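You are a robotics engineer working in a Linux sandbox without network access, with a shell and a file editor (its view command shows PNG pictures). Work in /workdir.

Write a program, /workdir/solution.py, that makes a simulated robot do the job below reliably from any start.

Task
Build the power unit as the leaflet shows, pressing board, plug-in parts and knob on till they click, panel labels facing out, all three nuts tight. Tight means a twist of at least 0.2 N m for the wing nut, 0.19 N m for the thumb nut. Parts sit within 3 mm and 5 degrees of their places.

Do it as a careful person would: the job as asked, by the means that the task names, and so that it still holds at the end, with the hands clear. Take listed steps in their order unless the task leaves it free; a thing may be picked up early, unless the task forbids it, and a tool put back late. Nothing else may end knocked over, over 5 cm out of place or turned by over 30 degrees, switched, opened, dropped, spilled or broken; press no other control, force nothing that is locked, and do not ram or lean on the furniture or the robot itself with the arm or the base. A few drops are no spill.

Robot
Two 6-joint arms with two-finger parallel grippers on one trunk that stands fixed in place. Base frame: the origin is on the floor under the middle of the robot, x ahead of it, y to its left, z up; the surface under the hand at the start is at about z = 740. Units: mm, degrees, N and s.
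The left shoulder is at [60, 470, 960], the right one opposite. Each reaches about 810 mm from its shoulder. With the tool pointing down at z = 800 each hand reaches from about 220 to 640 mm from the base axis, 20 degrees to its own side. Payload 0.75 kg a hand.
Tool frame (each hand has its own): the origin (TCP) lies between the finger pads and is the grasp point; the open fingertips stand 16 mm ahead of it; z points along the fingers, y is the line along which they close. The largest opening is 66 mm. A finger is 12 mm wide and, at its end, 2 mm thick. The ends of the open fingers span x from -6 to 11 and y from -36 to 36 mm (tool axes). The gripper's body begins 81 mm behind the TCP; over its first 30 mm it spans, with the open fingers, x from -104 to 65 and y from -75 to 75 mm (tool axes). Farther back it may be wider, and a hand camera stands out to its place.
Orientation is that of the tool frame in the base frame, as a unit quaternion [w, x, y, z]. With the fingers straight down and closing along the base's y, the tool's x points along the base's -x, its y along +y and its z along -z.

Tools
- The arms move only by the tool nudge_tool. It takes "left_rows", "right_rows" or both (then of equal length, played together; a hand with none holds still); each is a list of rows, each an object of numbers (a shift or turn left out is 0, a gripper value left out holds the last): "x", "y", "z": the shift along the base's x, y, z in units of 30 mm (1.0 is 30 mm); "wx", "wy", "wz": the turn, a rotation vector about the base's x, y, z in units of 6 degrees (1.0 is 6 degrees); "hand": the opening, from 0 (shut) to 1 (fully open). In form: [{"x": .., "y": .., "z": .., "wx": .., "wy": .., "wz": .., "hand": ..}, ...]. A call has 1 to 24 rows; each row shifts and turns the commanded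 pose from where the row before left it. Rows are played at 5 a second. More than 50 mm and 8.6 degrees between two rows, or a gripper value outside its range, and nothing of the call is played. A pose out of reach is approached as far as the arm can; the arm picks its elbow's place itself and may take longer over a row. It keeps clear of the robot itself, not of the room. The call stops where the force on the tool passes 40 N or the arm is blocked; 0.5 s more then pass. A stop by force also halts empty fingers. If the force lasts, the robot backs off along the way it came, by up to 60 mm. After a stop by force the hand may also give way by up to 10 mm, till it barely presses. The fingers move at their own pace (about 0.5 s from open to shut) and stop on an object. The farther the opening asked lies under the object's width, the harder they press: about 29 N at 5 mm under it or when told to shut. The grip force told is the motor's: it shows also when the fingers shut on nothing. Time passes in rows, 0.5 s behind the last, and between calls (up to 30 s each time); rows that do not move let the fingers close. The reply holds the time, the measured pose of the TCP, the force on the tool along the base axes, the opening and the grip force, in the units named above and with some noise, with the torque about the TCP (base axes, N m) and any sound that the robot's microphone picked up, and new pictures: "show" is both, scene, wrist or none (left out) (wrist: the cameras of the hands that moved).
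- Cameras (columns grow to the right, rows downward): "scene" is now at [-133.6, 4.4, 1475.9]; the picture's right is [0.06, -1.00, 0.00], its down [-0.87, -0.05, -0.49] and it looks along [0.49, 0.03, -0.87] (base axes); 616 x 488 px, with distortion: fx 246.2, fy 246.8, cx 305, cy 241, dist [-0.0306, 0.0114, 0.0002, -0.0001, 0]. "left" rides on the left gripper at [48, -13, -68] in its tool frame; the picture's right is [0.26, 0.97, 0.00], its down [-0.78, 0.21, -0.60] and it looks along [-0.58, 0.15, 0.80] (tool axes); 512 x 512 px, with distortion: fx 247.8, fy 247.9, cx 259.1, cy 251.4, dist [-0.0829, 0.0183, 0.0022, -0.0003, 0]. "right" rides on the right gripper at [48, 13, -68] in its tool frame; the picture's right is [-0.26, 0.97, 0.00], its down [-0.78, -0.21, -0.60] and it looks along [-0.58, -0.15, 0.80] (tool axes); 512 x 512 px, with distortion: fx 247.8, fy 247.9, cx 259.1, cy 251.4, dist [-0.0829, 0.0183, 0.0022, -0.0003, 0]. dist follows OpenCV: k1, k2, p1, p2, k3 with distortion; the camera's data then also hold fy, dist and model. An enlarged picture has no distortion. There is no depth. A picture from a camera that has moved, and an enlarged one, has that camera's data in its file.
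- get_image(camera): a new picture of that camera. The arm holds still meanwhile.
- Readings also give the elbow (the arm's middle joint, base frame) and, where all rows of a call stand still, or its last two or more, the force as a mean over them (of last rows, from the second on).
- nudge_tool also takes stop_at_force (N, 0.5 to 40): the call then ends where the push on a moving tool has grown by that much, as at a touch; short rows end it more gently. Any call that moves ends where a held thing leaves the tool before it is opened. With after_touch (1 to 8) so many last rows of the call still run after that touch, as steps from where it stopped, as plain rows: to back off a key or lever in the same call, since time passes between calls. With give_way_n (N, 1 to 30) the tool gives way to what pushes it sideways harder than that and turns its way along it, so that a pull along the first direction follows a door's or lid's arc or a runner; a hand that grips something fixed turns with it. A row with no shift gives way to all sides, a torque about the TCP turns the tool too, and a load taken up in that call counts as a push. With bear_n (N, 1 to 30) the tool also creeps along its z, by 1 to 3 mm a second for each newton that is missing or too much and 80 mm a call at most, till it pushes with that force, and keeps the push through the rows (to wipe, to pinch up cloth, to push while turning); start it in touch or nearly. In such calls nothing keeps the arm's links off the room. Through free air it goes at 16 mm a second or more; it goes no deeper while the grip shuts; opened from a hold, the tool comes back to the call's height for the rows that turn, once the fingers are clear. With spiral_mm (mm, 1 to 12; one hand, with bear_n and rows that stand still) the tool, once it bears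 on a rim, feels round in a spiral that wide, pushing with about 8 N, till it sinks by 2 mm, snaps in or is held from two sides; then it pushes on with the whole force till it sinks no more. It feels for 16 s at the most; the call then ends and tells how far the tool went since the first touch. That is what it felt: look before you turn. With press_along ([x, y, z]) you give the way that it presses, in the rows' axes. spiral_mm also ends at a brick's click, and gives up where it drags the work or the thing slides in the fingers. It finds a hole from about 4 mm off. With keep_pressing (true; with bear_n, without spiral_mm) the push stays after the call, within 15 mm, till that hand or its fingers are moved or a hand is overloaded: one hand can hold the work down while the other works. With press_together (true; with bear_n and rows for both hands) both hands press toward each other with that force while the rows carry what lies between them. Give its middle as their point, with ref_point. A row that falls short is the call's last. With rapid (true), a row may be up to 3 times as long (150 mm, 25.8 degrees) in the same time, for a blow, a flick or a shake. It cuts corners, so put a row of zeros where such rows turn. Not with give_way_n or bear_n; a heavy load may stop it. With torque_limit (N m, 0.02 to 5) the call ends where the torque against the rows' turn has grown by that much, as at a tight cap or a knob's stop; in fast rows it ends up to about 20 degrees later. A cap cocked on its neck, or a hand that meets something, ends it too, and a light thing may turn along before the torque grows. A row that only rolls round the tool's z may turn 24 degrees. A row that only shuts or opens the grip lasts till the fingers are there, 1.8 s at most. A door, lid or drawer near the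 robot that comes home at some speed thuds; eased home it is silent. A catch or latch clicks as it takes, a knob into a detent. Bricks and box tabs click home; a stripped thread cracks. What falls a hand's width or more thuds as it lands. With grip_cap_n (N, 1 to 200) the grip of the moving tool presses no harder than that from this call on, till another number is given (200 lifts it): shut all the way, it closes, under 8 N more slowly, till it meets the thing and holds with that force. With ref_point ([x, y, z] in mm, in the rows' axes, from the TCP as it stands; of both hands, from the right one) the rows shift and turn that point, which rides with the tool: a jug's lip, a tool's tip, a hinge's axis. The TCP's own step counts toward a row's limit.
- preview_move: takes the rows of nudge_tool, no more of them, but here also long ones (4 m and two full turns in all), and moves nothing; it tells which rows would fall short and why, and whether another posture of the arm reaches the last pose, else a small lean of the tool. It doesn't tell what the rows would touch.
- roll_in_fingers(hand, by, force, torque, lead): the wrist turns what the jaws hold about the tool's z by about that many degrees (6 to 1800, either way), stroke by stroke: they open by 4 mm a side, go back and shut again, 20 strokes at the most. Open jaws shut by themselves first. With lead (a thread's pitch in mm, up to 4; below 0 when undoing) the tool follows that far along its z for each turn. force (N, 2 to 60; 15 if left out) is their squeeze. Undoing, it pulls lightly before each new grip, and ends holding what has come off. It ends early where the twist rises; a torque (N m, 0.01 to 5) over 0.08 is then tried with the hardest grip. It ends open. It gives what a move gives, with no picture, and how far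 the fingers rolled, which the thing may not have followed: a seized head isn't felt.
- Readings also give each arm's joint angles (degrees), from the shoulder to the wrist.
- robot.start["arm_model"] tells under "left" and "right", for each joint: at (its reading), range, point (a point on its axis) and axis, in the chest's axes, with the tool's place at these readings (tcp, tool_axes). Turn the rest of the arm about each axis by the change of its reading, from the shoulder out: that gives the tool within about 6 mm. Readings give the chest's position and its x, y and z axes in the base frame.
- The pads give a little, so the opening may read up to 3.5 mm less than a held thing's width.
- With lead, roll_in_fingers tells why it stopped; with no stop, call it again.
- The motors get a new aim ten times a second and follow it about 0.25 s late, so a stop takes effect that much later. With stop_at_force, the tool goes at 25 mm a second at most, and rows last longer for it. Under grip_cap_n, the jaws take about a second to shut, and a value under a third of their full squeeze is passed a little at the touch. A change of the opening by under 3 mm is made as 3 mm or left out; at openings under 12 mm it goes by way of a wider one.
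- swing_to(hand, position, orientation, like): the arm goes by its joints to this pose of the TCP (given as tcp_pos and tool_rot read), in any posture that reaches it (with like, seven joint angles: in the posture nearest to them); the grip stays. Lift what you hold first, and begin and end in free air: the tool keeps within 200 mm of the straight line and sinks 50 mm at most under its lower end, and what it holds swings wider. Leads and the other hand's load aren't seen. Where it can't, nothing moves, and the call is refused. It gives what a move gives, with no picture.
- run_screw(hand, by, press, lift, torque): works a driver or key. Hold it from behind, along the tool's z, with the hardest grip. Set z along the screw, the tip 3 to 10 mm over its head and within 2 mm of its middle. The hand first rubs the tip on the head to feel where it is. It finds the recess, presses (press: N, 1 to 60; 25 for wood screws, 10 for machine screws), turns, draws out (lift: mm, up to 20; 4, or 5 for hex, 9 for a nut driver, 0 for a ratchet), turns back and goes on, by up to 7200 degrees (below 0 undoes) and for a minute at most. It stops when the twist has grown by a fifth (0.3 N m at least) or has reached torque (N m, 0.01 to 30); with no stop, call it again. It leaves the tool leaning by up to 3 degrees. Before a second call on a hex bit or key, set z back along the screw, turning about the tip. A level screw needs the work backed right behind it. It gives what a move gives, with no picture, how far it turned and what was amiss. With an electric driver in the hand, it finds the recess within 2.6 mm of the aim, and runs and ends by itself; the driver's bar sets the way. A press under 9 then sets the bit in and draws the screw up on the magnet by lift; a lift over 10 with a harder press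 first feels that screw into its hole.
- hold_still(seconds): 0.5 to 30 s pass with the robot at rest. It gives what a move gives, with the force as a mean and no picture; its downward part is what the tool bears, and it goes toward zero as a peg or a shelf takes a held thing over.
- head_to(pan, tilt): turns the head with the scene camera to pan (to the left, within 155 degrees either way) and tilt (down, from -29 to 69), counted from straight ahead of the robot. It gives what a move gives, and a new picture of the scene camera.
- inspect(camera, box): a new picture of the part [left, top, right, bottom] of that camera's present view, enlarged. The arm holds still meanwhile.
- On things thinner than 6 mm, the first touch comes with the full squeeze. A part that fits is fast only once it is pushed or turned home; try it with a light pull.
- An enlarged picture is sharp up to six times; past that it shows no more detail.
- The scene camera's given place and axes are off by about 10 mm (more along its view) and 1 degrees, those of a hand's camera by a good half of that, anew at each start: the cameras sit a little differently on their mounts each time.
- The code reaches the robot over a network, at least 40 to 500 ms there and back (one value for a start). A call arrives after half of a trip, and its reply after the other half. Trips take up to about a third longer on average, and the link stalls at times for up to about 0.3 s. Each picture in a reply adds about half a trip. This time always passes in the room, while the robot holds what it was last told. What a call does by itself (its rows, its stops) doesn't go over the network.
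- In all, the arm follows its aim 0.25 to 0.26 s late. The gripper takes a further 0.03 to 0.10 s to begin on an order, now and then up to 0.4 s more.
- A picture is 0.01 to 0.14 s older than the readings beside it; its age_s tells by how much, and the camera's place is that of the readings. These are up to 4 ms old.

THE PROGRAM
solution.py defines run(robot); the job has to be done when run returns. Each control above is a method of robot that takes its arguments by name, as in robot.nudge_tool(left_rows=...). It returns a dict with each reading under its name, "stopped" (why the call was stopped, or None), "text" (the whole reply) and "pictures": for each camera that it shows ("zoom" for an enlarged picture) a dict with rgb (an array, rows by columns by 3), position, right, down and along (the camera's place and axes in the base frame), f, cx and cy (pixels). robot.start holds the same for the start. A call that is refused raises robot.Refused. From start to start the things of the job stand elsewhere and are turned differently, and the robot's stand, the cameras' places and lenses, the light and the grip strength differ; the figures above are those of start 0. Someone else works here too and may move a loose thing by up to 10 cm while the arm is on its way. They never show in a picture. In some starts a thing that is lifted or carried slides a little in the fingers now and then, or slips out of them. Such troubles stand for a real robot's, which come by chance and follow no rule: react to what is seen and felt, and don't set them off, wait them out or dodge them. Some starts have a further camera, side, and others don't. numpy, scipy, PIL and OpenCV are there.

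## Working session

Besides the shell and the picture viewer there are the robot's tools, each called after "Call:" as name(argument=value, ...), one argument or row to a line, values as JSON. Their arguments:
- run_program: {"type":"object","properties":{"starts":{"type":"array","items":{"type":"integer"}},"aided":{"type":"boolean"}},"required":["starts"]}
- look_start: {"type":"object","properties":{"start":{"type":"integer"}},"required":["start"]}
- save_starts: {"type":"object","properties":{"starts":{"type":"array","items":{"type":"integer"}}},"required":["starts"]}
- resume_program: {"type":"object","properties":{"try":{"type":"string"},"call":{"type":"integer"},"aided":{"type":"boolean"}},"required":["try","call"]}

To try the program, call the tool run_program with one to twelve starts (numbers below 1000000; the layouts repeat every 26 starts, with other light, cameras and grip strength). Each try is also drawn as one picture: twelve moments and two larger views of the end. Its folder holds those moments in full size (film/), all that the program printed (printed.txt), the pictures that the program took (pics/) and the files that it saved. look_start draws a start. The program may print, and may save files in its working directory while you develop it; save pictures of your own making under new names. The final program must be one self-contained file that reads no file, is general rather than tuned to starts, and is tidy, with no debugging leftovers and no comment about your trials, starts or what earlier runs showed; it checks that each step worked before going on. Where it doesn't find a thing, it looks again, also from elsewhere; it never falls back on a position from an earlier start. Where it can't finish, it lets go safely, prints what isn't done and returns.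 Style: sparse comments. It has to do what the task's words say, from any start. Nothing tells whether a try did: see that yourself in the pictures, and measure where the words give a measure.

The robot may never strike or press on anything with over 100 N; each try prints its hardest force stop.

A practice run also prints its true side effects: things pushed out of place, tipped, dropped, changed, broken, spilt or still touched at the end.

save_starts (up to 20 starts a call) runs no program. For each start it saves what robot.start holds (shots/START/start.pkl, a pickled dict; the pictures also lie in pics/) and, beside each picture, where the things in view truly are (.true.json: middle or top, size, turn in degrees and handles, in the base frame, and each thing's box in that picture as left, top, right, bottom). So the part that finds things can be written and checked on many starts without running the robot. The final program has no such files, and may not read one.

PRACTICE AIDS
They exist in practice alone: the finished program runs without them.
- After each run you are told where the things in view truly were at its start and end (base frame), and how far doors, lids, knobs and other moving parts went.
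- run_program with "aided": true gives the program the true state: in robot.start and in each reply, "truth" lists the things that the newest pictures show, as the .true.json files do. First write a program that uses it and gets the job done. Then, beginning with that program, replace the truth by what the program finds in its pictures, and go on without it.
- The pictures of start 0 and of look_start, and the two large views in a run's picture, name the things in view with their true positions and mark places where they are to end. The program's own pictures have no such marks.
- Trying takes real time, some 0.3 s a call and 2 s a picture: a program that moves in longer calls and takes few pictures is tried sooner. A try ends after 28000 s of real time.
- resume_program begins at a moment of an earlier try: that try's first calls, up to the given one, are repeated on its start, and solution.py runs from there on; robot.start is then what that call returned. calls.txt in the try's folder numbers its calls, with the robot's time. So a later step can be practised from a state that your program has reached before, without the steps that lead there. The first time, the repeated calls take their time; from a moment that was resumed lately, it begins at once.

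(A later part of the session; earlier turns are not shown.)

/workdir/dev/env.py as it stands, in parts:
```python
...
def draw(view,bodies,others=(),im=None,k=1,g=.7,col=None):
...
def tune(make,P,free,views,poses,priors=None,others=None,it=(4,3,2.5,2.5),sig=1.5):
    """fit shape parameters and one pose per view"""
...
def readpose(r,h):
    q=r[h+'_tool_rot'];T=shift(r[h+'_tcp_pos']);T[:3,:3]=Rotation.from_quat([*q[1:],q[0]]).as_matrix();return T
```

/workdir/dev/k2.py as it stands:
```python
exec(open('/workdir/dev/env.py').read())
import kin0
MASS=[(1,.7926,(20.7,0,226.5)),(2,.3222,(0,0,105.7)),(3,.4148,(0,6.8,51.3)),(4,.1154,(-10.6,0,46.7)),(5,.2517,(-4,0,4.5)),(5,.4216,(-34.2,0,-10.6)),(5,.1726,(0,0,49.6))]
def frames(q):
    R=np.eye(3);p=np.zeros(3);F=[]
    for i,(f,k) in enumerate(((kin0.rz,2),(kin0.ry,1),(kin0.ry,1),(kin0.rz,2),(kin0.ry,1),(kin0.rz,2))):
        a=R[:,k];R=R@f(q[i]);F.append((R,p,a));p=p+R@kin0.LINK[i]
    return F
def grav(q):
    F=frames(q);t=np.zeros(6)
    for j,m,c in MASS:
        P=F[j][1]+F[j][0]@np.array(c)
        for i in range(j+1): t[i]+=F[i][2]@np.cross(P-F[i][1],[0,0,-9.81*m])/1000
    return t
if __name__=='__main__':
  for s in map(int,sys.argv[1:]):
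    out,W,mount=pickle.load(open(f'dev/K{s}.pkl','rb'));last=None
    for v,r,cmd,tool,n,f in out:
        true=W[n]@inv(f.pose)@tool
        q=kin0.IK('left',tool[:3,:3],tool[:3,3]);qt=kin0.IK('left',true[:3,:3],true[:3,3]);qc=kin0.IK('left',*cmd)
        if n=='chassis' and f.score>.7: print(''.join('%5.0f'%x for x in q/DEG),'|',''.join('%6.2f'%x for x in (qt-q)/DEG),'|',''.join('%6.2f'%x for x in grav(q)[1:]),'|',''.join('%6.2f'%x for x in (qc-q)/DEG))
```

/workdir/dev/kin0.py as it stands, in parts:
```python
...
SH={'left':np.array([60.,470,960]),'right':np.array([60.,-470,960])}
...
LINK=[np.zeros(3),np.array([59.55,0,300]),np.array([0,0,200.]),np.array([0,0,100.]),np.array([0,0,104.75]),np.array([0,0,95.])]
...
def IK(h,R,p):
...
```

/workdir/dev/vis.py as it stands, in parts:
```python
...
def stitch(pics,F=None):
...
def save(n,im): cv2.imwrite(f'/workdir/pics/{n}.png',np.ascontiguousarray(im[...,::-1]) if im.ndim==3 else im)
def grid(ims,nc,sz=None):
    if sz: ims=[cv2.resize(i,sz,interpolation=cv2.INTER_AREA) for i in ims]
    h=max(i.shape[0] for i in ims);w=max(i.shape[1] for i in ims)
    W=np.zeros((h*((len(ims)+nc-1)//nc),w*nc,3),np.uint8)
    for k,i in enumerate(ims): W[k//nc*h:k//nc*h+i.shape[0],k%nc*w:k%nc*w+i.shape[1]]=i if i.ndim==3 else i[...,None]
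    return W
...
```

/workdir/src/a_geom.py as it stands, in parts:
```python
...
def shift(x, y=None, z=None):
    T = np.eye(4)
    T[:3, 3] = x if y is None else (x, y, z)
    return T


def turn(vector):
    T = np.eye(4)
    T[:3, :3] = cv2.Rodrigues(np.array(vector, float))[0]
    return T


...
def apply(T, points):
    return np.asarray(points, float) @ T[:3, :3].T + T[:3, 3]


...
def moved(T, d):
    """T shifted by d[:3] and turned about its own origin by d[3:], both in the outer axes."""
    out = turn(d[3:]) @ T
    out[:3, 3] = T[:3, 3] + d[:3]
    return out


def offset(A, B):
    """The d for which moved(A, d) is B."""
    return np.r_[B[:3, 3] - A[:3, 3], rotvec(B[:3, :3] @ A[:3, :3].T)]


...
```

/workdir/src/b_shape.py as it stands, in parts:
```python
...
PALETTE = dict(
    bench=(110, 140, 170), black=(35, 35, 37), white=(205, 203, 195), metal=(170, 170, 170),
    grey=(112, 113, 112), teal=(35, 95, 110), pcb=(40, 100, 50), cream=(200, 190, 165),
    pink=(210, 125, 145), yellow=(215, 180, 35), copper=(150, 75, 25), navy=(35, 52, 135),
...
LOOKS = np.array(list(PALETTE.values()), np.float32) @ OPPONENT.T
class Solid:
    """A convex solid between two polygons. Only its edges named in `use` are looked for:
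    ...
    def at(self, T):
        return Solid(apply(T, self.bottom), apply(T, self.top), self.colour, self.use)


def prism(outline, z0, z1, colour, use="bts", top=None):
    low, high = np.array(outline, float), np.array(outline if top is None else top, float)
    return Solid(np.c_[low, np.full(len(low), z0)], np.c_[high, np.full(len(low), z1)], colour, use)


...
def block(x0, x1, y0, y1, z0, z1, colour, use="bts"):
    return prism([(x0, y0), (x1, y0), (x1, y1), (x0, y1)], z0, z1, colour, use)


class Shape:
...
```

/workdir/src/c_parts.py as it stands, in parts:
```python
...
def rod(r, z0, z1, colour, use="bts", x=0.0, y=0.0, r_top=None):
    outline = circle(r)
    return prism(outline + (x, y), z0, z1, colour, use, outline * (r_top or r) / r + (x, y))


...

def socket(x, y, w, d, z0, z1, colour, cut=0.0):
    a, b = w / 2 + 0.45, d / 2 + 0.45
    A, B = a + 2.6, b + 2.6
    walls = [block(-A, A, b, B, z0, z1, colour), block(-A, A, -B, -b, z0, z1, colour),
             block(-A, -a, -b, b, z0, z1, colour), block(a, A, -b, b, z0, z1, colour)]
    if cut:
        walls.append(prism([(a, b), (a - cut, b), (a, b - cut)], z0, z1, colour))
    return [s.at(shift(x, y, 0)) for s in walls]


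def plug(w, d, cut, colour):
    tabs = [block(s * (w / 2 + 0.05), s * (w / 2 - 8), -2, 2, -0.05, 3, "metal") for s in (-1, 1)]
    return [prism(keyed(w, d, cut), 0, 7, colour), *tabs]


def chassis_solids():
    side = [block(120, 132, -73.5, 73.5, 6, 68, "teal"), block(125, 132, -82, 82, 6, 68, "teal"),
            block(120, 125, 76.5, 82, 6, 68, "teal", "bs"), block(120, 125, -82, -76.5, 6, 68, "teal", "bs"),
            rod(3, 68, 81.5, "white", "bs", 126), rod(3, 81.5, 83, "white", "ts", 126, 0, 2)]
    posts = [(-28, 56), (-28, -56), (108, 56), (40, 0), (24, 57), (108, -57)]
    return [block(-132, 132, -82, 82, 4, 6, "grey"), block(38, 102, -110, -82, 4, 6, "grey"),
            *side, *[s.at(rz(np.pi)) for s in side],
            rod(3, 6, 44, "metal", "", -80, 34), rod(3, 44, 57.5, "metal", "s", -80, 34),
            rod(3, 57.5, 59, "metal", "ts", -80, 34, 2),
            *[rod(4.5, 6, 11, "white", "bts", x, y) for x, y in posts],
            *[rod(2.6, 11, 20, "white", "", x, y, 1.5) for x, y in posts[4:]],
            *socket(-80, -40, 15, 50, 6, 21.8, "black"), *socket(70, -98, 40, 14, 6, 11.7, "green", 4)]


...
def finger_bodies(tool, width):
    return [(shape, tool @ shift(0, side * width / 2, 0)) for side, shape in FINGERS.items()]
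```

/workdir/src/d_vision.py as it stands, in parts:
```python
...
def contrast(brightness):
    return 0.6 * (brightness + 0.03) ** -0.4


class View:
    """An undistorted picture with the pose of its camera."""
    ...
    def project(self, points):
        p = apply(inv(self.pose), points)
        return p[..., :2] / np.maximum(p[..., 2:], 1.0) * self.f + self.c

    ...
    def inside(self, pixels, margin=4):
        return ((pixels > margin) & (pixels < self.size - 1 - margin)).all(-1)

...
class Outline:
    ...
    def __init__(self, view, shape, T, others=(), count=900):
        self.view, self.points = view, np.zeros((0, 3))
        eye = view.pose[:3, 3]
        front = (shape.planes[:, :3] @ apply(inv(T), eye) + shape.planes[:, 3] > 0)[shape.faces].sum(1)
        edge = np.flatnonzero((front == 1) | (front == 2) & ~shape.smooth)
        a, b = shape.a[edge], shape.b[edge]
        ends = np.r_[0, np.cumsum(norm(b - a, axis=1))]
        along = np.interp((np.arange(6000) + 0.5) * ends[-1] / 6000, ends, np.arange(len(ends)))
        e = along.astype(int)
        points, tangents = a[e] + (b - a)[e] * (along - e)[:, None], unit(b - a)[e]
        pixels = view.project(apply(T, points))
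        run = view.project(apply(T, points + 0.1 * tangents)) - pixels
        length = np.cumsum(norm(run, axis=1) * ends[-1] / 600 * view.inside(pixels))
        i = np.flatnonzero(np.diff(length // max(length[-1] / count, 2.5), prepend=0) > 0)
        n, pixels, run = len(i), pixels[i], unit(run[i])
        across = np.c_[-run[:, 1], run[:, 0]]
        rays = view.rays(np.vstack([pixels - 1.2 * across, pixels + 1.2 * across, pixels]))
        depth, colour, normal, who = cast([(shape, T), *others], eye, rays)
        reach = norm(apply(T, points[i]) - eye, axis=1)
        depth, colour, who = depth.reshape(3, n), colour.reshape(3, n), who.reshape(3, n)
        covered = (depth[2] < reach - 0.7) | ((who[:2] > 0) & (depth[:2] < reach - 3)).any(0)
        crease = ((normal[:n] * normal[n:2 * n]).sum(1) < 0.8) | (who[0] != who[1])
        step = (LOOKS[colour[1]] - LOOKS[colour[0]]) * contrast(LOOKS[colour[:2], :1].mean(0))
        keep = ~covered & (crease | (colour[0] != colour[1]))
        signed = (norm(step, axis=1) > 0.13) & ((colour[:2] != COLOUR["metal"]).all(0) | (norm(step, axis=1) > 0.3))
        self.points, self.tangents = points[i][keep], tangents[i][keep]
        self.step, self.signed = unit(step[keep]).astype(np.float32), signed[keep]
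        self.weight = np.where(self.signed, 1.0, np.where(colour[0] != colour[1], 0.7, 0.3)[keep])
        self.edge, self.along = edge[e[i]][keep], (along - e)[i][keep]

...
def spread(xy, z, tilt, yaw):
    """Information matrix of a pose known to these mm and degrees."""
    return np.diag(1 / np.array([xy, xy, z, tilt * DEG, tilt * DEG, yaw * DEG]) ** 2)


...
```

View /workdir/pics/c1.png

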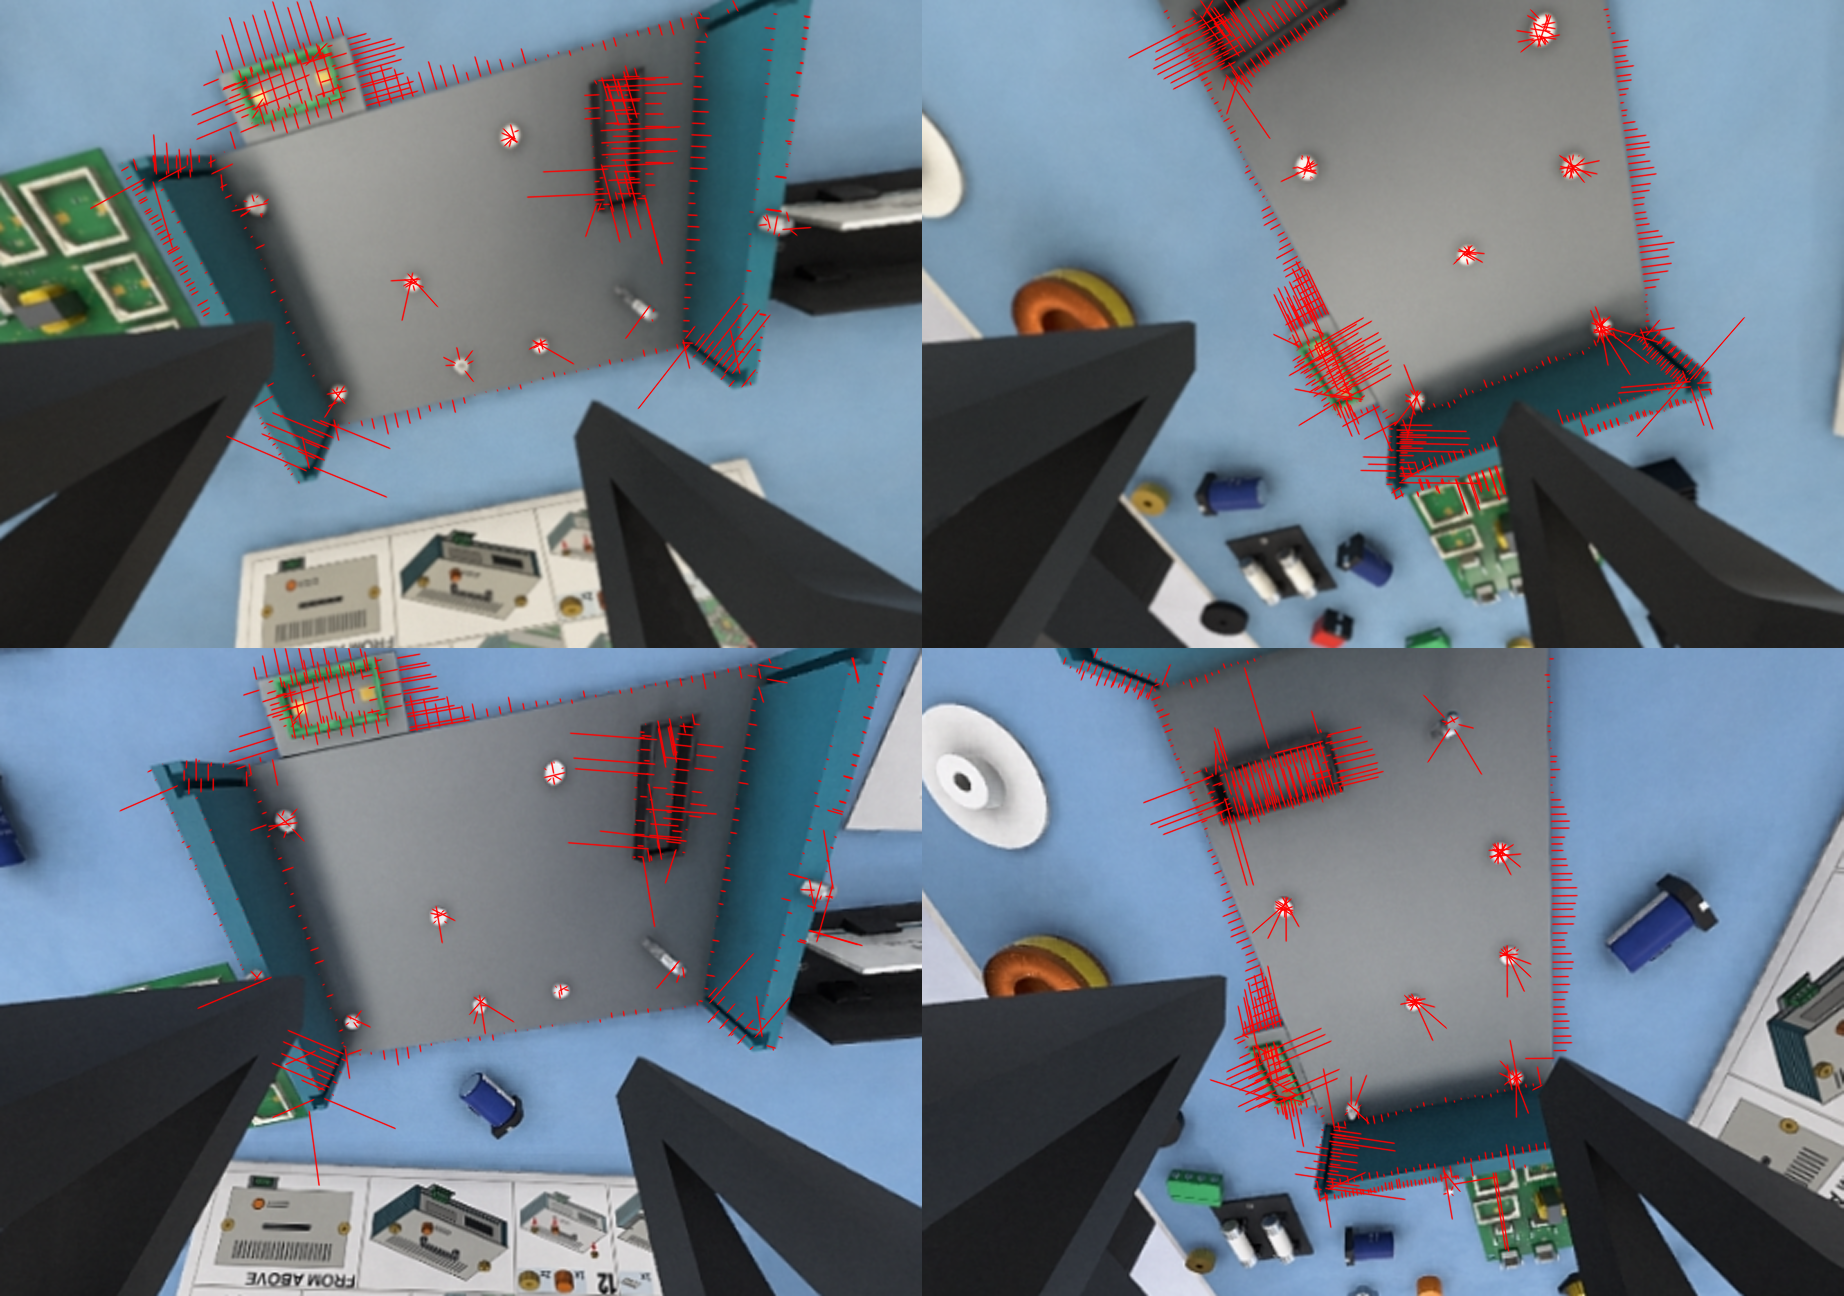

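```bash
cd /workdir && sed -n 1,12p dev/m3.py | cut -c1-220; cat > dev/k7.py <<'E'
exec(open('/workdir/dev/env.py').read())
def make(P):
    g=type('g',(),P)
    side = [block(g.xi, 132, -73.5, 73.5, 6, g.h, "teal"), block(g.xs, 132, -g.yw, g.yw, 6, g.h, "teal"),
            block(g.xi, g.xs, 76.5, g.yw, 6, g.h, "teal", "bs"), block(g.xi, g.xs, -g.yw, -76.5, 6, g.h, "teal", "bs"),
            rod(g.rs, g.h, g.hs-1.5, "white", "bs", 126), rod(g.rs, g.hs-1.5, g.hs, "white", "ts", 126, 0, 2)]
    posts = [(-28, 56), (-28, -56), (108, 56), (40, 0), (24, 57), (108, -57)]
    return Shape([block(-132, 132, -g.yf, g.yf, g.zf, 6, "grey"), block(g.t0, g.t1, -g.ty, -g.yf, g.zt, g.zt1, "grey"),
            *side, *[s.at(rz(np.pi)) for s in side],
            rod(3, 6, 44, "metal", "", -80, 34), rod(3, 44, 57.5, "metal", "s", -80, 34),
            rod(3, 57.5, 59, "metal", "ts", -80, 34, 2),
            *[rod(g.rp, 6, g.hp, "white", "bts", x, y) for x, y in posts],
            *[rod(2.6, 11, 20, "white", "", x, y, 1.5) for x, y in posts[4:]],
            *socket(g.fx, g.fy, g.fw, g.fd, 6, g.fh, "black"), *socket(g.gx, g.gy, g.gw, g.gd, 6, g.gh, "green", 4)])
P=dict(xi=120,h=68,xs=125,yw=82,rs=3,hs=83,yf=82,zf=3,t0=40,t1=100,ty=110,zt=3,zt1=6,rp=4.5,hp=11,fx=-80,fy=-40,fw=15,fd=50,fh=21.8,gx=70,gy=-98,gw=40,gd=14,gh=11.7)
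if __name__=='__main__':
  for s in(18,8):
    out=[o for o in pickle.load(open(f'dev/K{s}.pkl','rb'))[0] if o[4]=='chassis' and o[5].score>.7]
    tune(make,P,list(P),[o[0] for o in out],[o[5].pose for o in out],it=(4,3,3,2,2,2))
  W=pickle.load(open(f'dev/K18.pkl','rb'))[1];mount=pickle.load(open(f'dev/K18.pkl','rb'))[2]
  vs=[];ps=[]
  for e in pickle.load(open('runs/008_start18/log.pkl','rb')):
    if e[1]!='left' or 'chas' not in e[0]: continue
    v=View(e[3][0]);tool=readpose(e[2],'left');v.pose=tool@mount;v.hand=finger_bodies(tool,66)
    f=fit(v,make(P),W['chassis'],spread(20,20,4,4),search=30,catch=8)
    z=View(stitch(e[3][1:]),v.pose);z.hand=v.hand;f=fit(z,make(P),f.pose,spread(20,20,4,4),catch=1.5);vs.append(z);ps.append(f.pose)
  P2,ps=tune(make,P,list(P),vs,ps,it=(8,6,4,3,3))
  save('c1',grid([draw(v,[(make(P2),T)],v.hand) for v,T in list(zip(vs,ps))[:2]],1))
E
python dev/k7.py
```

```text
__name__='x';exec(open('/workdir/dev/m2.py').read())
def chassis(p):
    t=p['t'];s=[block(-p['i'],p['i'],-p['d'],p['d'],p['z0'],t,'grey'),block(p['t0'],p['t1'],-p['te'],-p['d'],p['z1'],p['tt'],'grey')]
    for a in (0,np.pi):
        w=[block(p['i'],132,-p['s0'],p['s0'],p['z2'],p['h'],'teal'),block(p['sx'],132,-p['d'],p['d'],p['z2'],p['h'],'teal'),block(p['i'],p['sx'],p['s1'],p['d'],p['z2'],p['h'],'teal'),block(p['i'],p['sx'],-p['d'],-p['s1']
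           prism(circle(p['r'],p['stx']),p['h'],p['sth']-1.5,'white','bs'),prism(circle(p['r'],p['stx']),p['sth']-1.5,p['sth'],'white','ts',circle(p['r2'],p['stx']))]
        s+=[x.at(rz(a)) for x in w]
    s+=[prism(circle(p['r'],p['bx'],p['by']),t,p['bh']-1.5,'metal','s'),prism(circle(p['r'],p['bx'],p['by']),p['bh']-1.5,p['bh'],'metal','ts',circle(p['r2'],p['bx'],p['by']))]
    for i in range(6): s.append(prism(circle(p['sr'],p[f'x{i}'],p[f'y{i}']),t,p['sh'],'white'))
    for i in (4,5): s.append(prism(circle(p['pr'],p[f'x{i}'],p[f'y{i}']),p['sh'],p['ph'],'white','st',circle(p['pr2'],p[f'x{i}'],p[f'y{i}'])))
    s+=socket(p['fx'],p['fy'],p['fw'],p['fd'],t,p['fh'],'black',.5,p['fwall'])
    s+=socket(p['gx'],p['gy'],p['gw'],p['gd'],p['tt'],p['gh'],'green',.5,2.5,4)
scores [0.84 0.82 0.87 0.77 0.85 0.79 0.82 0.76 0.75 0.81 0.79 0.89 0.78 0.88 0.74 0.81 0.87 0.8  0.84 0.76 0.76 0.8  0.76 0.73 0.83 0.81 0.83 0.82 0.85 0.84]
xi=120.05, h=67.53, xs=125.54?, yw=81.77, rs=2.87, hs=82.83, yf=81.99, zf=1.04?, t0=36.92, t1=103.05, ty=110.77, zt=2.59?, zt1=4.00?, rp=4.29, hp=11.09, fx=-79.95, fy=-39.90, fw=14.87, fd=49.78, fh=20.92, gx=70.24, gy=-98.21, gw=40.12, gd=13.93, gh=11.18
scores [0.89 0.87 0.84 0.81 0.82 0.78 0.84 0.82 0.79 0.87 0.84 0.84 0.84 0.85 0.89 0.89 0.82 0.9  0.85 0.84 0.82 0.82 0.86 0.77 0.81 0.79 0.84 0.89 0.87 0.86]
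xi=119.97, h=67.59, xs=126.03?, yw=82.02, rs=2.69, hs=82.73, yf=81.96, zf=0.97?, t0=36.99, t1=102.95, ty=110.94, zt=2.58?, zt1=3.43?, rp=4.23, hp=10.85, fx=-79.85, fy=-39.95, fw=14.85, fd=49.87, fh=21.07, gx=70.15, gy=-98.32, gw=40.09, gd=13.97, gh=11.16
scores [0.77 0.85 0.8  0.71 0.79 0.8  0.79]
xi=119.97, h=67.57, xs=124.87, yw=81.95, rs=2.91, hs=82.80, yf=81.79, zf=3.00?, t0=37.94, t1=101.32, ty=109.94, zt=3.51?, zt1=5.72?, rp=4.45, hp=10.68, fx=-79.96, fy=-39.97, fw=14.96, fd=49.81, fh=21.41, gx=70.53, gy=-98.70, gw=40.45, gd=14.19, gh=8.89
```

View /workdir/pics/c1.png

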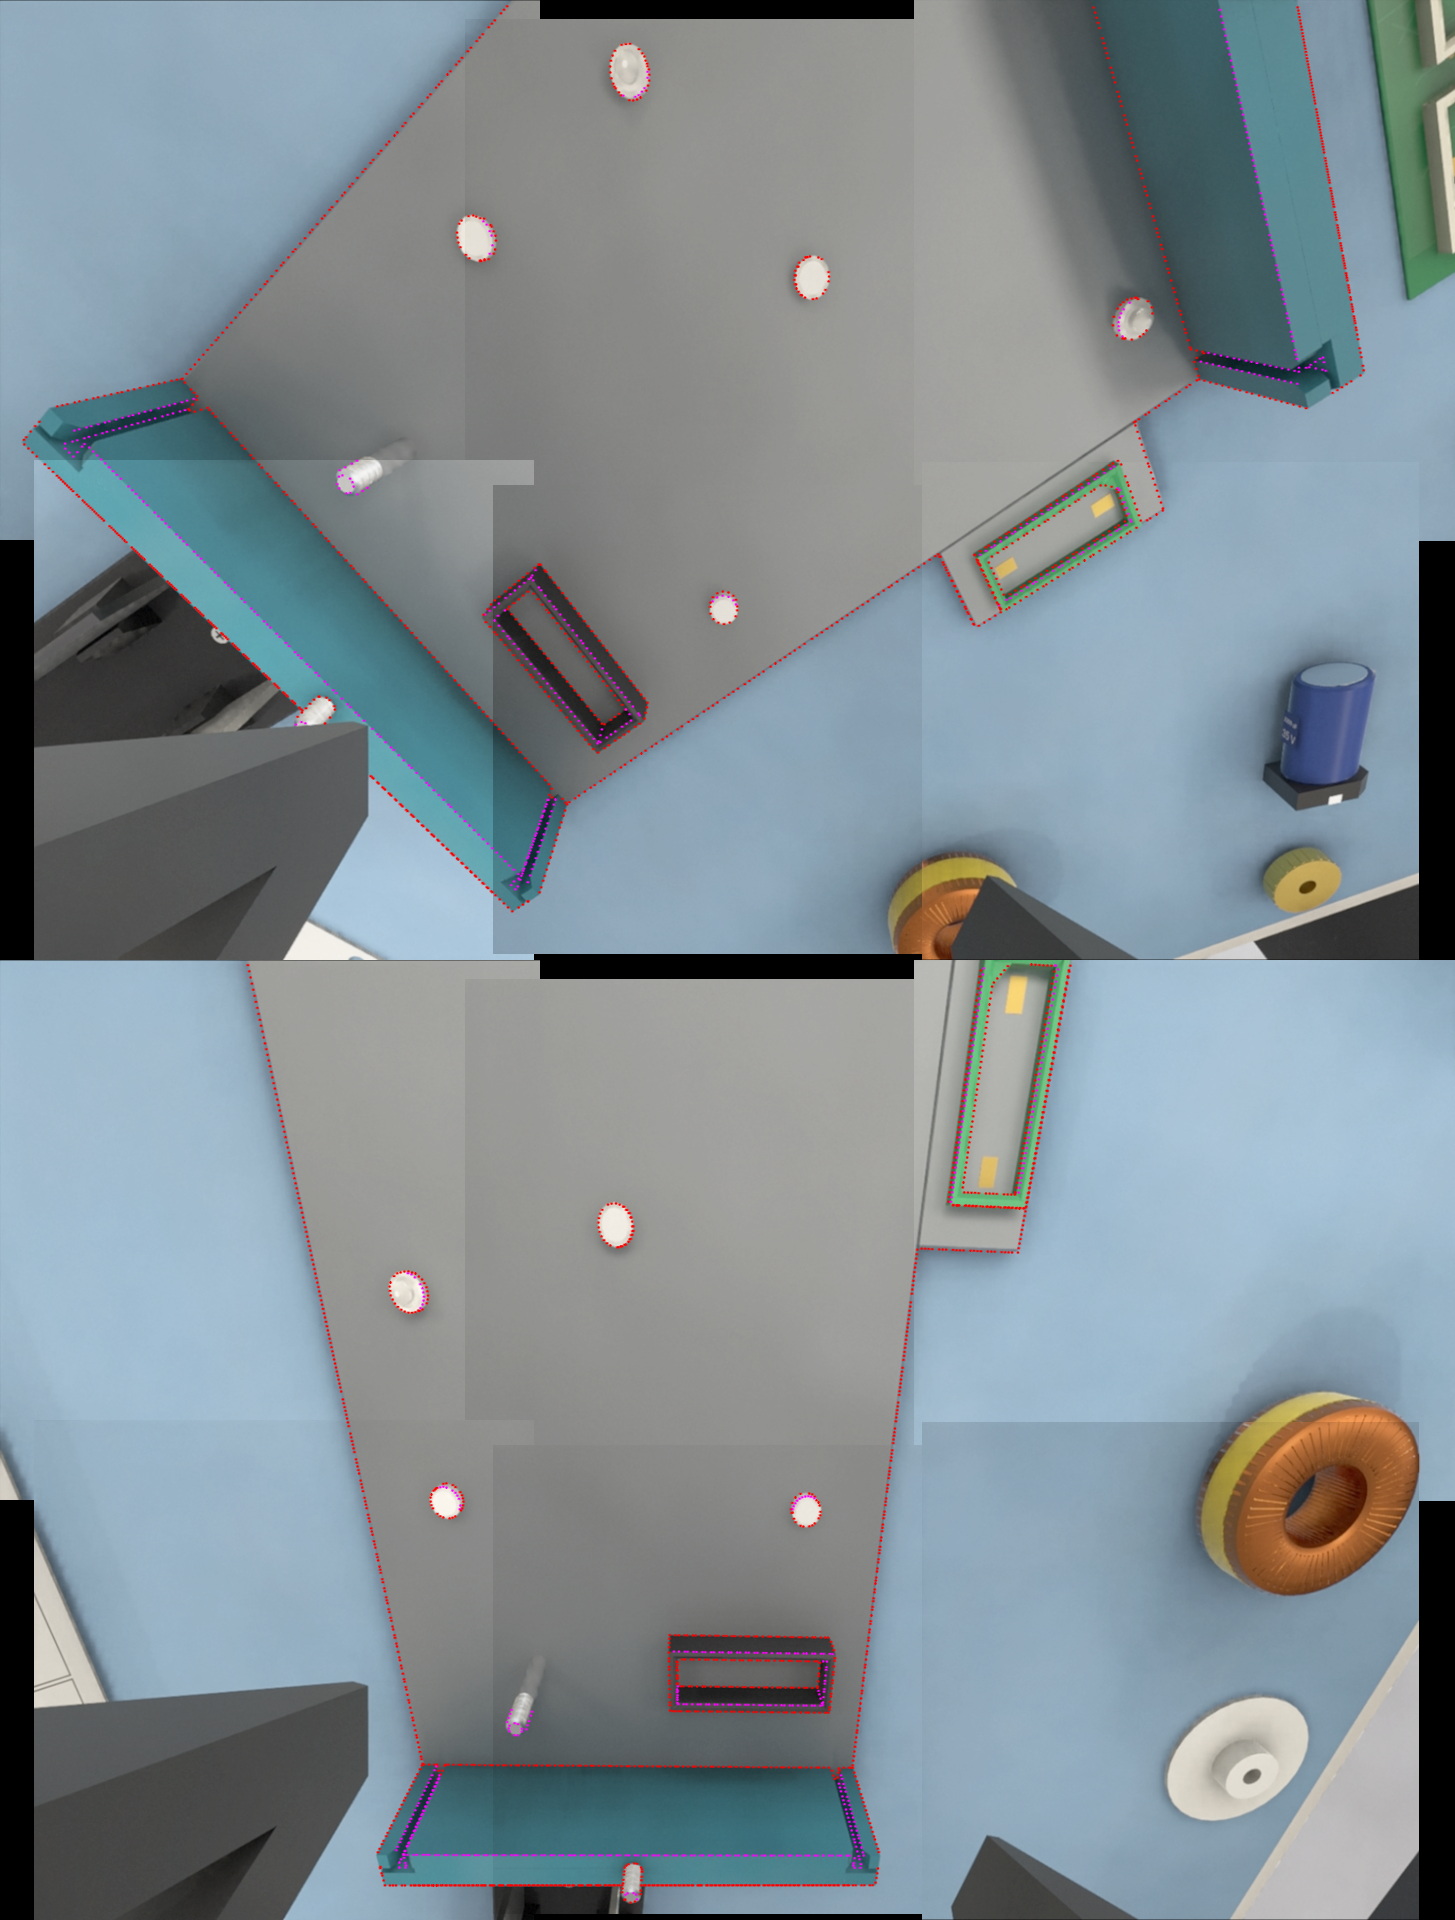

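```bash
cd /workdir && sed -i 's/g.gw, g.gd, 6, g.gh/g.gw, g.gd, g.zt1, g.gh/' dev/k7.py && cat > dev/k8.py <<'E'
__name__='x';exec(open('/workdir/dev/k7.py').read())
_,W,mount=pickle.load(open(f'dev/K18.pkl','rb'))
vs=[];ps=[]
for e in pickle.load(open('runs/008_start18/log.pkl','rb')):
    if e[1]!='left' or 'chas' not in e[0]: continue
    v=View(e[3][0]);tool=readpose(e[2],'left');v.pose=tool@mount;v.hand=finger_bodies(tool,66)
    f=fit(v,make(P),W['chassis'],spread(20,20,4,4),search=30,catch=8)
    z=View(stitch(e[3][1:]),v.pose);z.hand=v.hand;f=fit(z,make(P),f.pose,spread(20,20,4,4),catch=1.5);vs.append(z);ps.append(f.pose)
P.update(zf=1,zt=1,h=67.6)
for z in (3,6):
    P2,ps=tune(make,{**P,'zt1':z,'gh':z+6},list(P),vs,ps,it=(8,6,4,3,3))
ims=[]
for v,T in zip(vs,ps):
    c=v.project(apply(T,(70,-98,6))).astype(int)
    if v.inside(c,60):
        print(apply(inv(T),v.pose[:3,3]))
        sl=np.s_[max(c[1]-130,0):c[1]+130,max(c[0]-130,0):c[0]+130]
        ims.append(cv2.resize(v.rgb[sl],None,fx=2,fy=2,interpolation=cv2.INTER_CUBIC))
        ims.append(draw(v,[(make(P2),T)],k=2)[2*sl[0].start:2*sl[0].stop,2*sl[1].start:2*sl[1].stop])
save('c1',grid(ims[:6:2]+ims[1:6:2],min(3,len(ims)//2)))
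E
python dev/k8.py
```

```text
scores [0.76 0.84 0.81 0.75 0.78 0.82 0.8 ]
xi=119.98, h=67.60, xs=124.86, yw=81.95, rs=2.90, hs=82.84, yf=81.79, zf=1.00?, t0=37.93, t1=100.38, ty=109.35, zt=3.34?, zt1=8.79, rp=4.44, hp=10.72, fx=-79.96, fy=-39.98, fw=14.96, fd=49.81, fh=21.44, gx=70.12, gy=-98.14, gw=40.10, gd=13.95, gh=10.43
scores [0.76 0.84 0.81 0.74 0.78 0.82 0.8 ]
xi=119.98, h=67.61, xs=124.88, yw=81.94, rs=2.90, hs=82.84, yf=81.79, zf=1.00?, t0=37.92, t1=100.26, ty=109.22, zt=3.31?, zt1=9.11, rp=4.45, hp=10.72, fx=-79.96, fy=-39.97, fw=14.96, fd=49.82, fh=21.44, gx=70.07, gy=-98.07, gw=40.06, gd=13.93, gh=10.69
[ 26.23  14.99 305.56]
[ 38.06 -19.65 306.61]
[-20.64 -48.46 310.45]
[-40.61 -16.15 310.09]
[-27.96  20.14 300.28]
[  9.69  27.1  298.11]
```

View /workdir/pics/c1.png

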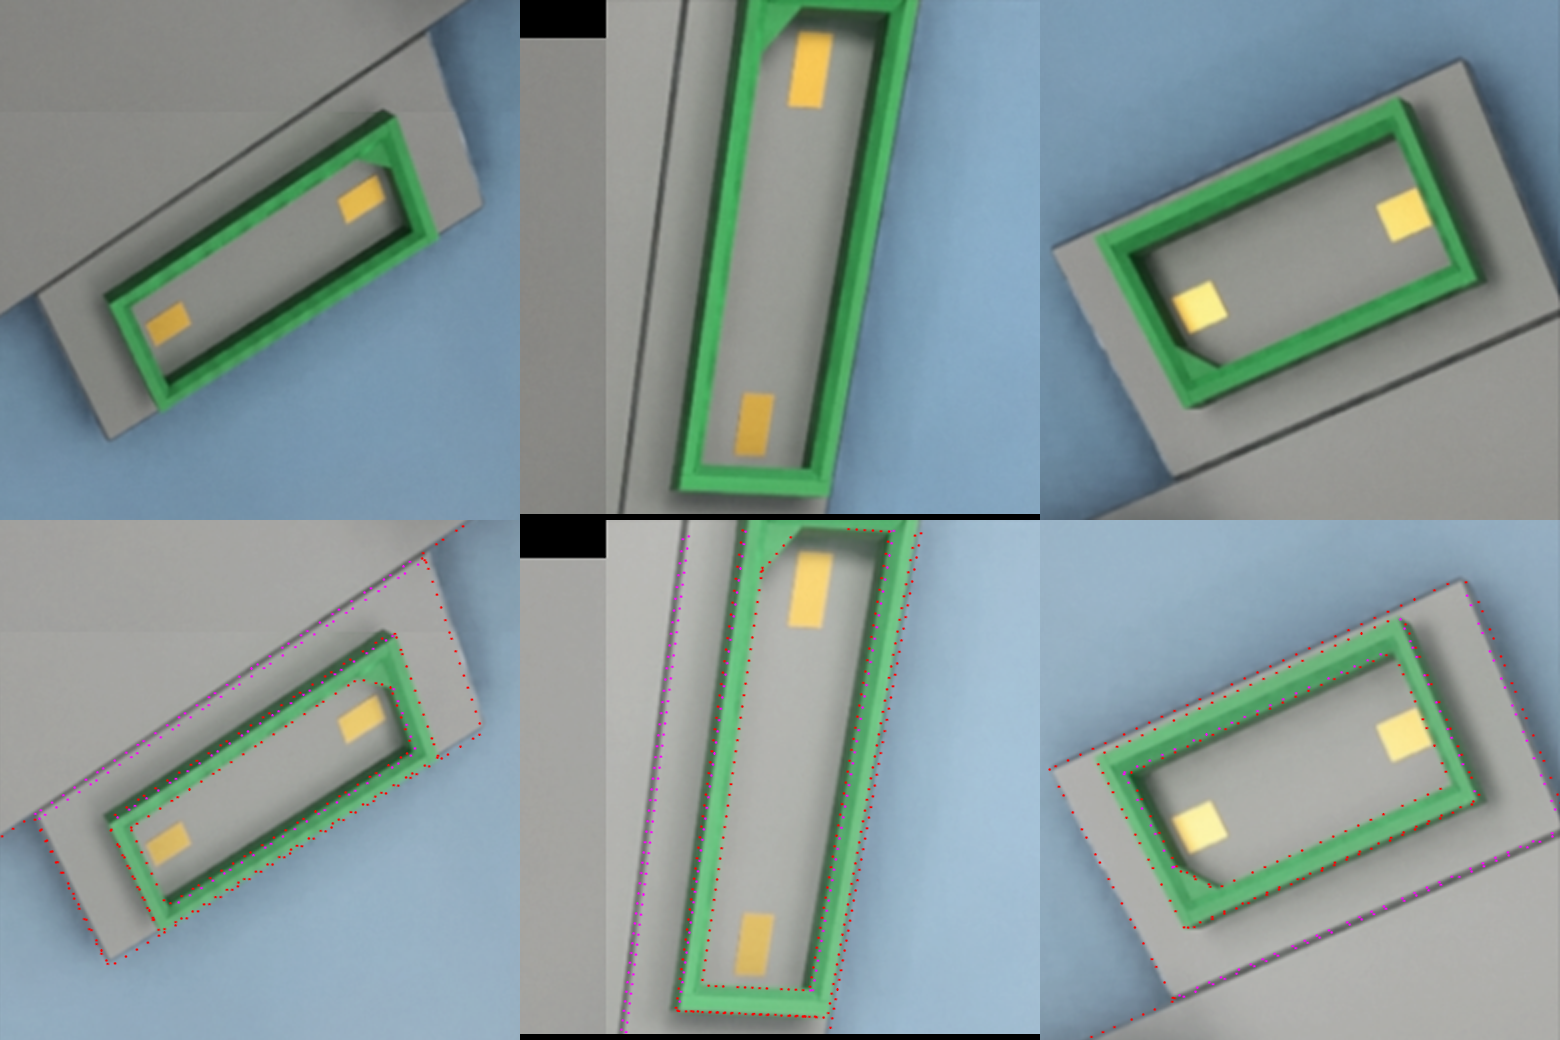

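```bash
cd /workdir && python - <<'E'
p='src/d_vision.py';s=open(p).read()
s=s.replace('''        crease = ((normal[:n] * normal[n:2 * n]).sum(1) < 0.8) | (who[0] != who[1])
        step = (LOOKS[colour[1]] - LOOKS[colour[0]]) * contrast(LOOKS[colour[:2], :1].mean(0))
''','''        crease = ((normal[:n] * normal[n:2 * n]).sum(1) < 0.8) | (who[0] != who[1])
        rise = normal[:2 * n, 2].reshape(2, n)
        look = LOOKS[colour[:2]] * np.interp(rise, (-1, 0, 0.7, 1), (0.4, 0.55, 0.9, 1))[..., None]
        step = (look[1] - look[0]) * contrast(look[..., :1].mean(0))
''')
s=s.replace("np.where(colour[0] != colour[1], 0.7, 0.3)[keep])","np.where(colour[0] != colour[1], 0.6, 0.2)[keep])")
open(p,'w').write(s)
p='src/c_parts.py';s=open(p).read()
a=s.index('def socket');b=s.index('def plug')
s=s[:a]+'''def socket(x, y, w, d, z0, z1, colour, cut=0.0):
    a, b = w / 2 + 0.45, d / 2 + 0.45
    section = [(0, z0), (2.55, z0), (2.55, z1), (1.2, z1), (0, z1 - 1.2)]
    mitres = [[(s * (a + out), t * (b + out), z) for out, z in section]
              for s, t in ((1, 1), (-1, 1), (-1, -1), (1, -1))]
    walls = [Solid(mitres[i - 1], mitres[i], colour, "s") for i in range(4)]
    if cut:
        walls.append(prism([(a, b), (a - cut, b), (a, b - cut)], z0, z1 - 1.2, colour))
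    return [s.at(shift(x, y, 0)) for s in walls]


'''+s[b:]
open(p,'w').write(s)
p='src/b_shape.py';s=open(p).read()
s=s.replace("black=(35, 35, 37)","black=(42, 42, 44)").replace("grey=(112, 113, 112), teal=(35, 95, 110)","grey=(122, 124, 124), teal=(45, 110, 125)")
open(p,'w').write(s)
E
python dev/k8.py | head -4; python dev/k7.py | grep xi=
```

```text
scores [0.82 0.83 0.8  0.77 0.82 0.84 0.81]
xi=120.01, h=67.78, xs=124.86, yw=81.99, rs=3.01, hs=83.03, yf=81.78, zf=1.00?, t0=38.37, t1=101.30, ty=109.87, zt=0.34?, zt1=6.44, rp=4.49, hp=10.78, fx=-79.99, fy=-39.98, fw=14.94, fd=49.83, fh=22.07, gx=69.93, gy=-97.96, gw=39.87, gd=13.80, gh=11.79
scores [0.82 0.82 0.8  0.77 0.83 0.85 0.81]
xi=120.01, h=67.79, xs=124.87, yw=81.99, rs=3.01, hs=83.03, yf=81.79, zf=1.00?, t0=38.36, t1=101.27, ty=109.83, zt=0.33?, zt1=6.56, rp=4.49, hp=10.79, fx=-79.99, fy=-39.98, fw=14.94, fd=49.84, fh=22.07, gx=69.91, gy=-97.94, gw=39.85, gd=13.79, gh=11.91
xi=120.02, h=68.26, xs=126.77, yw=81.81, rs=3.15, hs=83.52, yf=82.07, zf=-1.50?, t0=37.91, t1=101.82, ty=110.18, zt=-1.17?, zt1=6.88, rp=4.39, hp=11.30, fx=-80.07, fy=-39.96, fw=14.97, fd=49.83, fh=21.57, gx=69.84, gy=-97.92, gw=39.80, gd=13.81, gh=13.23
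xi=119.97, h=68.35, xs=126.85, yw=81.97, rs=2.95, hs=83.43, yf=82.03, zf=-1.69?, t0=37.69, t1=101.86, ty=110.28, zt=0.15?, zt1=6.41, rp=4.31, hp=11.17, fx=-80.00, fy=-40.02, fw=15.00, fd=50.17, fh=19.77, gx=69.90, gy=-98.07, gw=39.84, gd=13.77, gh=12.98
xi=120.01, h=67.80, xs=124.85, yw=81.99, rs=3.02, hs=83.05, yf=81.79, zf=3.00?, t0=38.34, t1=101.27, ty=109.83, zt=1.50?, zt1=6.59, rp=4.49, hp=10.78, fx=-79.99, fy=-39.98, fw=14.94, fd=49.84, fh=22.07, gx=69.91, gy=-97.93, gw=39.85, gd=13.79, gh=11.93
```

```bash
cd /workdir && python - <<'E'
p='src/c_parts.py';s=open(p).read()
s=s.replace('''block(120, 132, -73.5, 73.5, 6, 68, "teal"), block(125, 132, -82, 82, 6, 68, "teal"),
            block(120, 125, 76.5, 82, 6, 68, "teal", "bs"), block(120, 125, -82, -76.5, 6, 68, "teal", "bs"),''','''block(120, 132, -73.5, 73.5, 0, 67.9, "teal"), block(125, 132, -82, 82, 0, 67.9, "teal"),
            block(120, 125, 76.5, 82, 0, 67.9, "teal", "bs"), block(120, 125, -82, -76.5, 0, 67.9, "teal", "bs"),''')
s=s.replace('block(-132, 132, -82, 82, 4, 6, "grey"), block(38, 102, -110, -82, 4, 6, "grey")','block(-124, 124, -81.8, 81.8, 0, 6, "grey"), block(38.3, 101.6, -109.8, -81, 0, 6, "grey")')
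s=s.replace('6, 21.8, "black"','6, 22, "black"').replace('6, 11.7, "green"','6, 12, "green"').replace('rod(4.5, 6, 11,','rod(4.5, 6, 10.85,')
open(p,'w').write(s)
E
python dev/f1.py >/dev/null && python dev/f2.py | tail -14 | cut -c1-200 | head -7; python dev/k1.py 18 4 8 >/dev/null;python dev/k3.py 18 4 8 | grep -B1 fy
```

```text
2 0.36 xa=-1.293, xb=8.671, ka=0.360, kb=0.219, xh=2.087, zh=0.958, ka2=0.329, kb2=0.190, y0=0.033, si=0.099, t=1.734, so=0.381
[0.1  0.1  0.   0.   0.11 0.06 0.   0.   0.01 0.   0.05 0.   0.1  0.01 0.05 0.02 0.07 0.02]
[[  0.49   5.34   0.68  -0.79   0.14  -0.33]
 [ -6.61  -8.26   1.97  -0.47   0.17  -0.61]
 [  9.78   2.    -6.35   0.27   0.52  -0.29]
 [  1.78  -7.25   2.67   0.41   0.4   -0.56]
 [ -2.66  -0.78   5.91  -0.31   0.35   0.11]
18 247.82 [258.62 251.06] 0.325 [0.11 0.06 0.11]
{'f': 247.8, 'cx': 259.1, 'cy': 251.4, 'fy': 247.9}
--
4 247.93 [258.48 251.5 ] 0.348 [0.1  0.07 0.1 ]
{'f': 247.8, 'cx': 259.1, 'cy': 251.4, 'fy': 247.9}
--
8 247.61 [258.62 250.8 ] 0.311 [0.11 0.07 0.1 ]
{'f': 247.8, 'cx': 259.1, 'cy': 251.4, 'fy': 247.9}
```

```bash
cd /workdir && sed -i 's/rise = normal\[:2 \* n, 2\].reshape(2, n)/rise = np.where(colour[:2] == COLOUR["finger"], 1, normal[:2 * n, 2].reshape(2, n))/' src/d_vision.py && cat > dev/k9.py <<'E'
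__name__='x';exec(open('/workdir/dev/k2.py').read())
from scipy.optimize import least_squares
AX=[2,1,1,2,1,2]
def chain(q,links,twist=None):
    T=np.eye(4)
    for i in range(6):
        T=T@turn(np.eye(3)[AX[i]]*q[i])@shift(kin0.LINK[i]+links[i])
        if twist is not None: T=T@turn(twist[i])
    return T
G=dict(base=np.array([.5,.5,.1,.01*DEG,.01*DEG,.3*DEG]),base6=np.array([10,10,10,2*DEG,2*DEG,2*DEG]),off=np.ones(6)*3*DEG,sag=np.array([0,.2,.3,1,1,3])*DEG,lash=np.array([0,0,0,.3,.3,.3])*DEG,
  mount=np.array([.5,.5,.5,.2*DEG,.2*DEG,.2*DEG]),links=np.ones(18)*1.5,twist=np.ones(18)*.3*DEG,h1=np.ones(12)*.5*DEG,h2=np.ones(12)*.3*DEG,gain=np.ones(6)*.01,fric=np.ones(6)*.5)
def run(s,groups,show=False):
    data,W,mount=pickle.load(open(f'dev/KB{s}.pkl','rb'))
    Q=[kin0.IK('left',d[1][:3,:3],d[1][:3,3]) for d in data];TG=[grav(q) for q in Q];QC=[kin0.IK('left',*d[3]) for d in data]
    L=[np.linalg.cholesky(np.linalg.inv(4*np.linalg.inv(d[2])+np.diag([.1,.1,.1,.02*DEG,.02*DEG,.02*DEG])**2)).T for d in data]
    def unpack(x):
        p={k:np.zeros(len(v)) for k,v in G.items()};i=0
        for k in groups: p[k]=x[i:i+len(G[k])]*G[k];i+=len(G[k])
        return p
    def errs(x):
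        p=unpack(x);E=[]
        for d,q,t,qc in zip(data,Q,TG,QC):
            qq=q+p['off']+p['sag']*t+p['lash']*np.tanh(t/.01)+p['h1'][:6]*np.sin(q)+p['h1'][6:]*np.cos(q)+p['h2'][:6]*np.sin(2*q)+p['h2'][6:]*np.cos(2*q)+p['gain']*q+p['fric']*(qc-q)
            T=moved(W['chassis'],p['base'])@inv(W['chassis'])@moved(shift(kin0.SH['left']),p['base6'])@chain(qq,p['links'].reshape(6,3),p['twist'].reshape(6,3))@moved(mount,p['mount'])
            E.append(offset(T,d[0]))
        return np.array(E)
    n=sum(len(G[k]) for k in groups)
    r=least_squares(lambda x:np.r_[np.einsum('nij,nj->ni',L,errs(x)).ravel(),x],np.zeros(n),max_nfev=4)
    E=errs(r.x);tcp=np.array([e[:3]+np.cross(e[3:],d[1][:3,3]+60*d[1][:3,2]-d[0][:3,3]) for e,d in zip(E,data)])
    print(s,' '.join(groups),'| chi2 %.0f'%(2*r.cost),'rms',np.sqrt((tcp**2).mean(0)),np.sqrt((E[:,3:]**2).mean(0))/DEG)
    if show:
        for k,v in unpack(r.x).items():
            if k in groups: print('   ',k,v/np.where(G[k]<.06,DEG,1))
    return E,tcp,Q,TG,QC
if len(sys.argv)<2:
  for s in(8,18):
    for g in('base off','base off sag','base off sag lash','base6 off sag','base off sag links','base off sag h1','base off sag fric','base off sag mount','base6 off sag lash mount links twist h1 h2 fric'): run(s,g.split())
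E
python dev/k9.py
```

```text
8 base off | chi2 2228 rms [0.76 0.65 0.47] [0.32 0.29 0.08]
8 base off sag | chi2 1514 rms [0.59 0.69 0.4 ] [0.34 0.24 0.1 ]
8 base off sag lash | chi2 1476 rms [0.59 0.69 0.41] [0.34 0.24 0.11]
8 base6 off sag | chi2 1034 rms [0.46 0.58 0.39] [0.26 0.2  0.08]
8 base off sag links | chi2 724 rms [0.46 0.82 0.34] [0.34 0.21 0.09]
8 base off sag h1 | chi2 1043 rms [0.51 0.71 0.37] [0.33 0.21 0.09]
8 base off sag fric | chi2 1359 rms [0.52 0.73 0.41] [0.34 0.21 0.1 ]
8 base off sag mount | chi2 725 rms [0.49 0.69 0.39] [0.32 0.2  0.08]
8 base6 off sag lash mount links twist h1 h2 fric | chi2 251 rms [0.42 0.49 0.25] [0.2  0.17 0.05]
18 base off | chi2 3791 rms [1.07 0.79 0.59] [0.28 0.23 0.14]
18 base off sag | chi2 2165 rms [0.92 0.8  0.32] [0.26 0.21 0.14]
18 base off sag lash | chi2 1839 rms [0.86 0.75 0.32] [0.25 0.21 0.15]
18 base6 off sag | chi2 2011 rms [0.93 0.64 0.33] [0.24 0.22 0.14]
18 base off sag links | chi2 1182 rms [0.94 0.76 0.32] [0.25 0.23 0.14]
18 base off sag h1 | chi2 1276 rms [0.79 0.73 0.34] [0.23 0.23 0.1 ]
18 base off sag fric | chi2 2020 rms [0.87 0.83 0.34] [0.26 0.22 0.14]
18 base off sag mount | chi2 1181 rms [0.94 0.73 0.33] [0.19 0.2  0.14]
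18 base6 off sag lash mount links twist h1 h2 fric | chi2 381 rms [0.67 0.47 0.25] [0.16 0.21 0.07]
```

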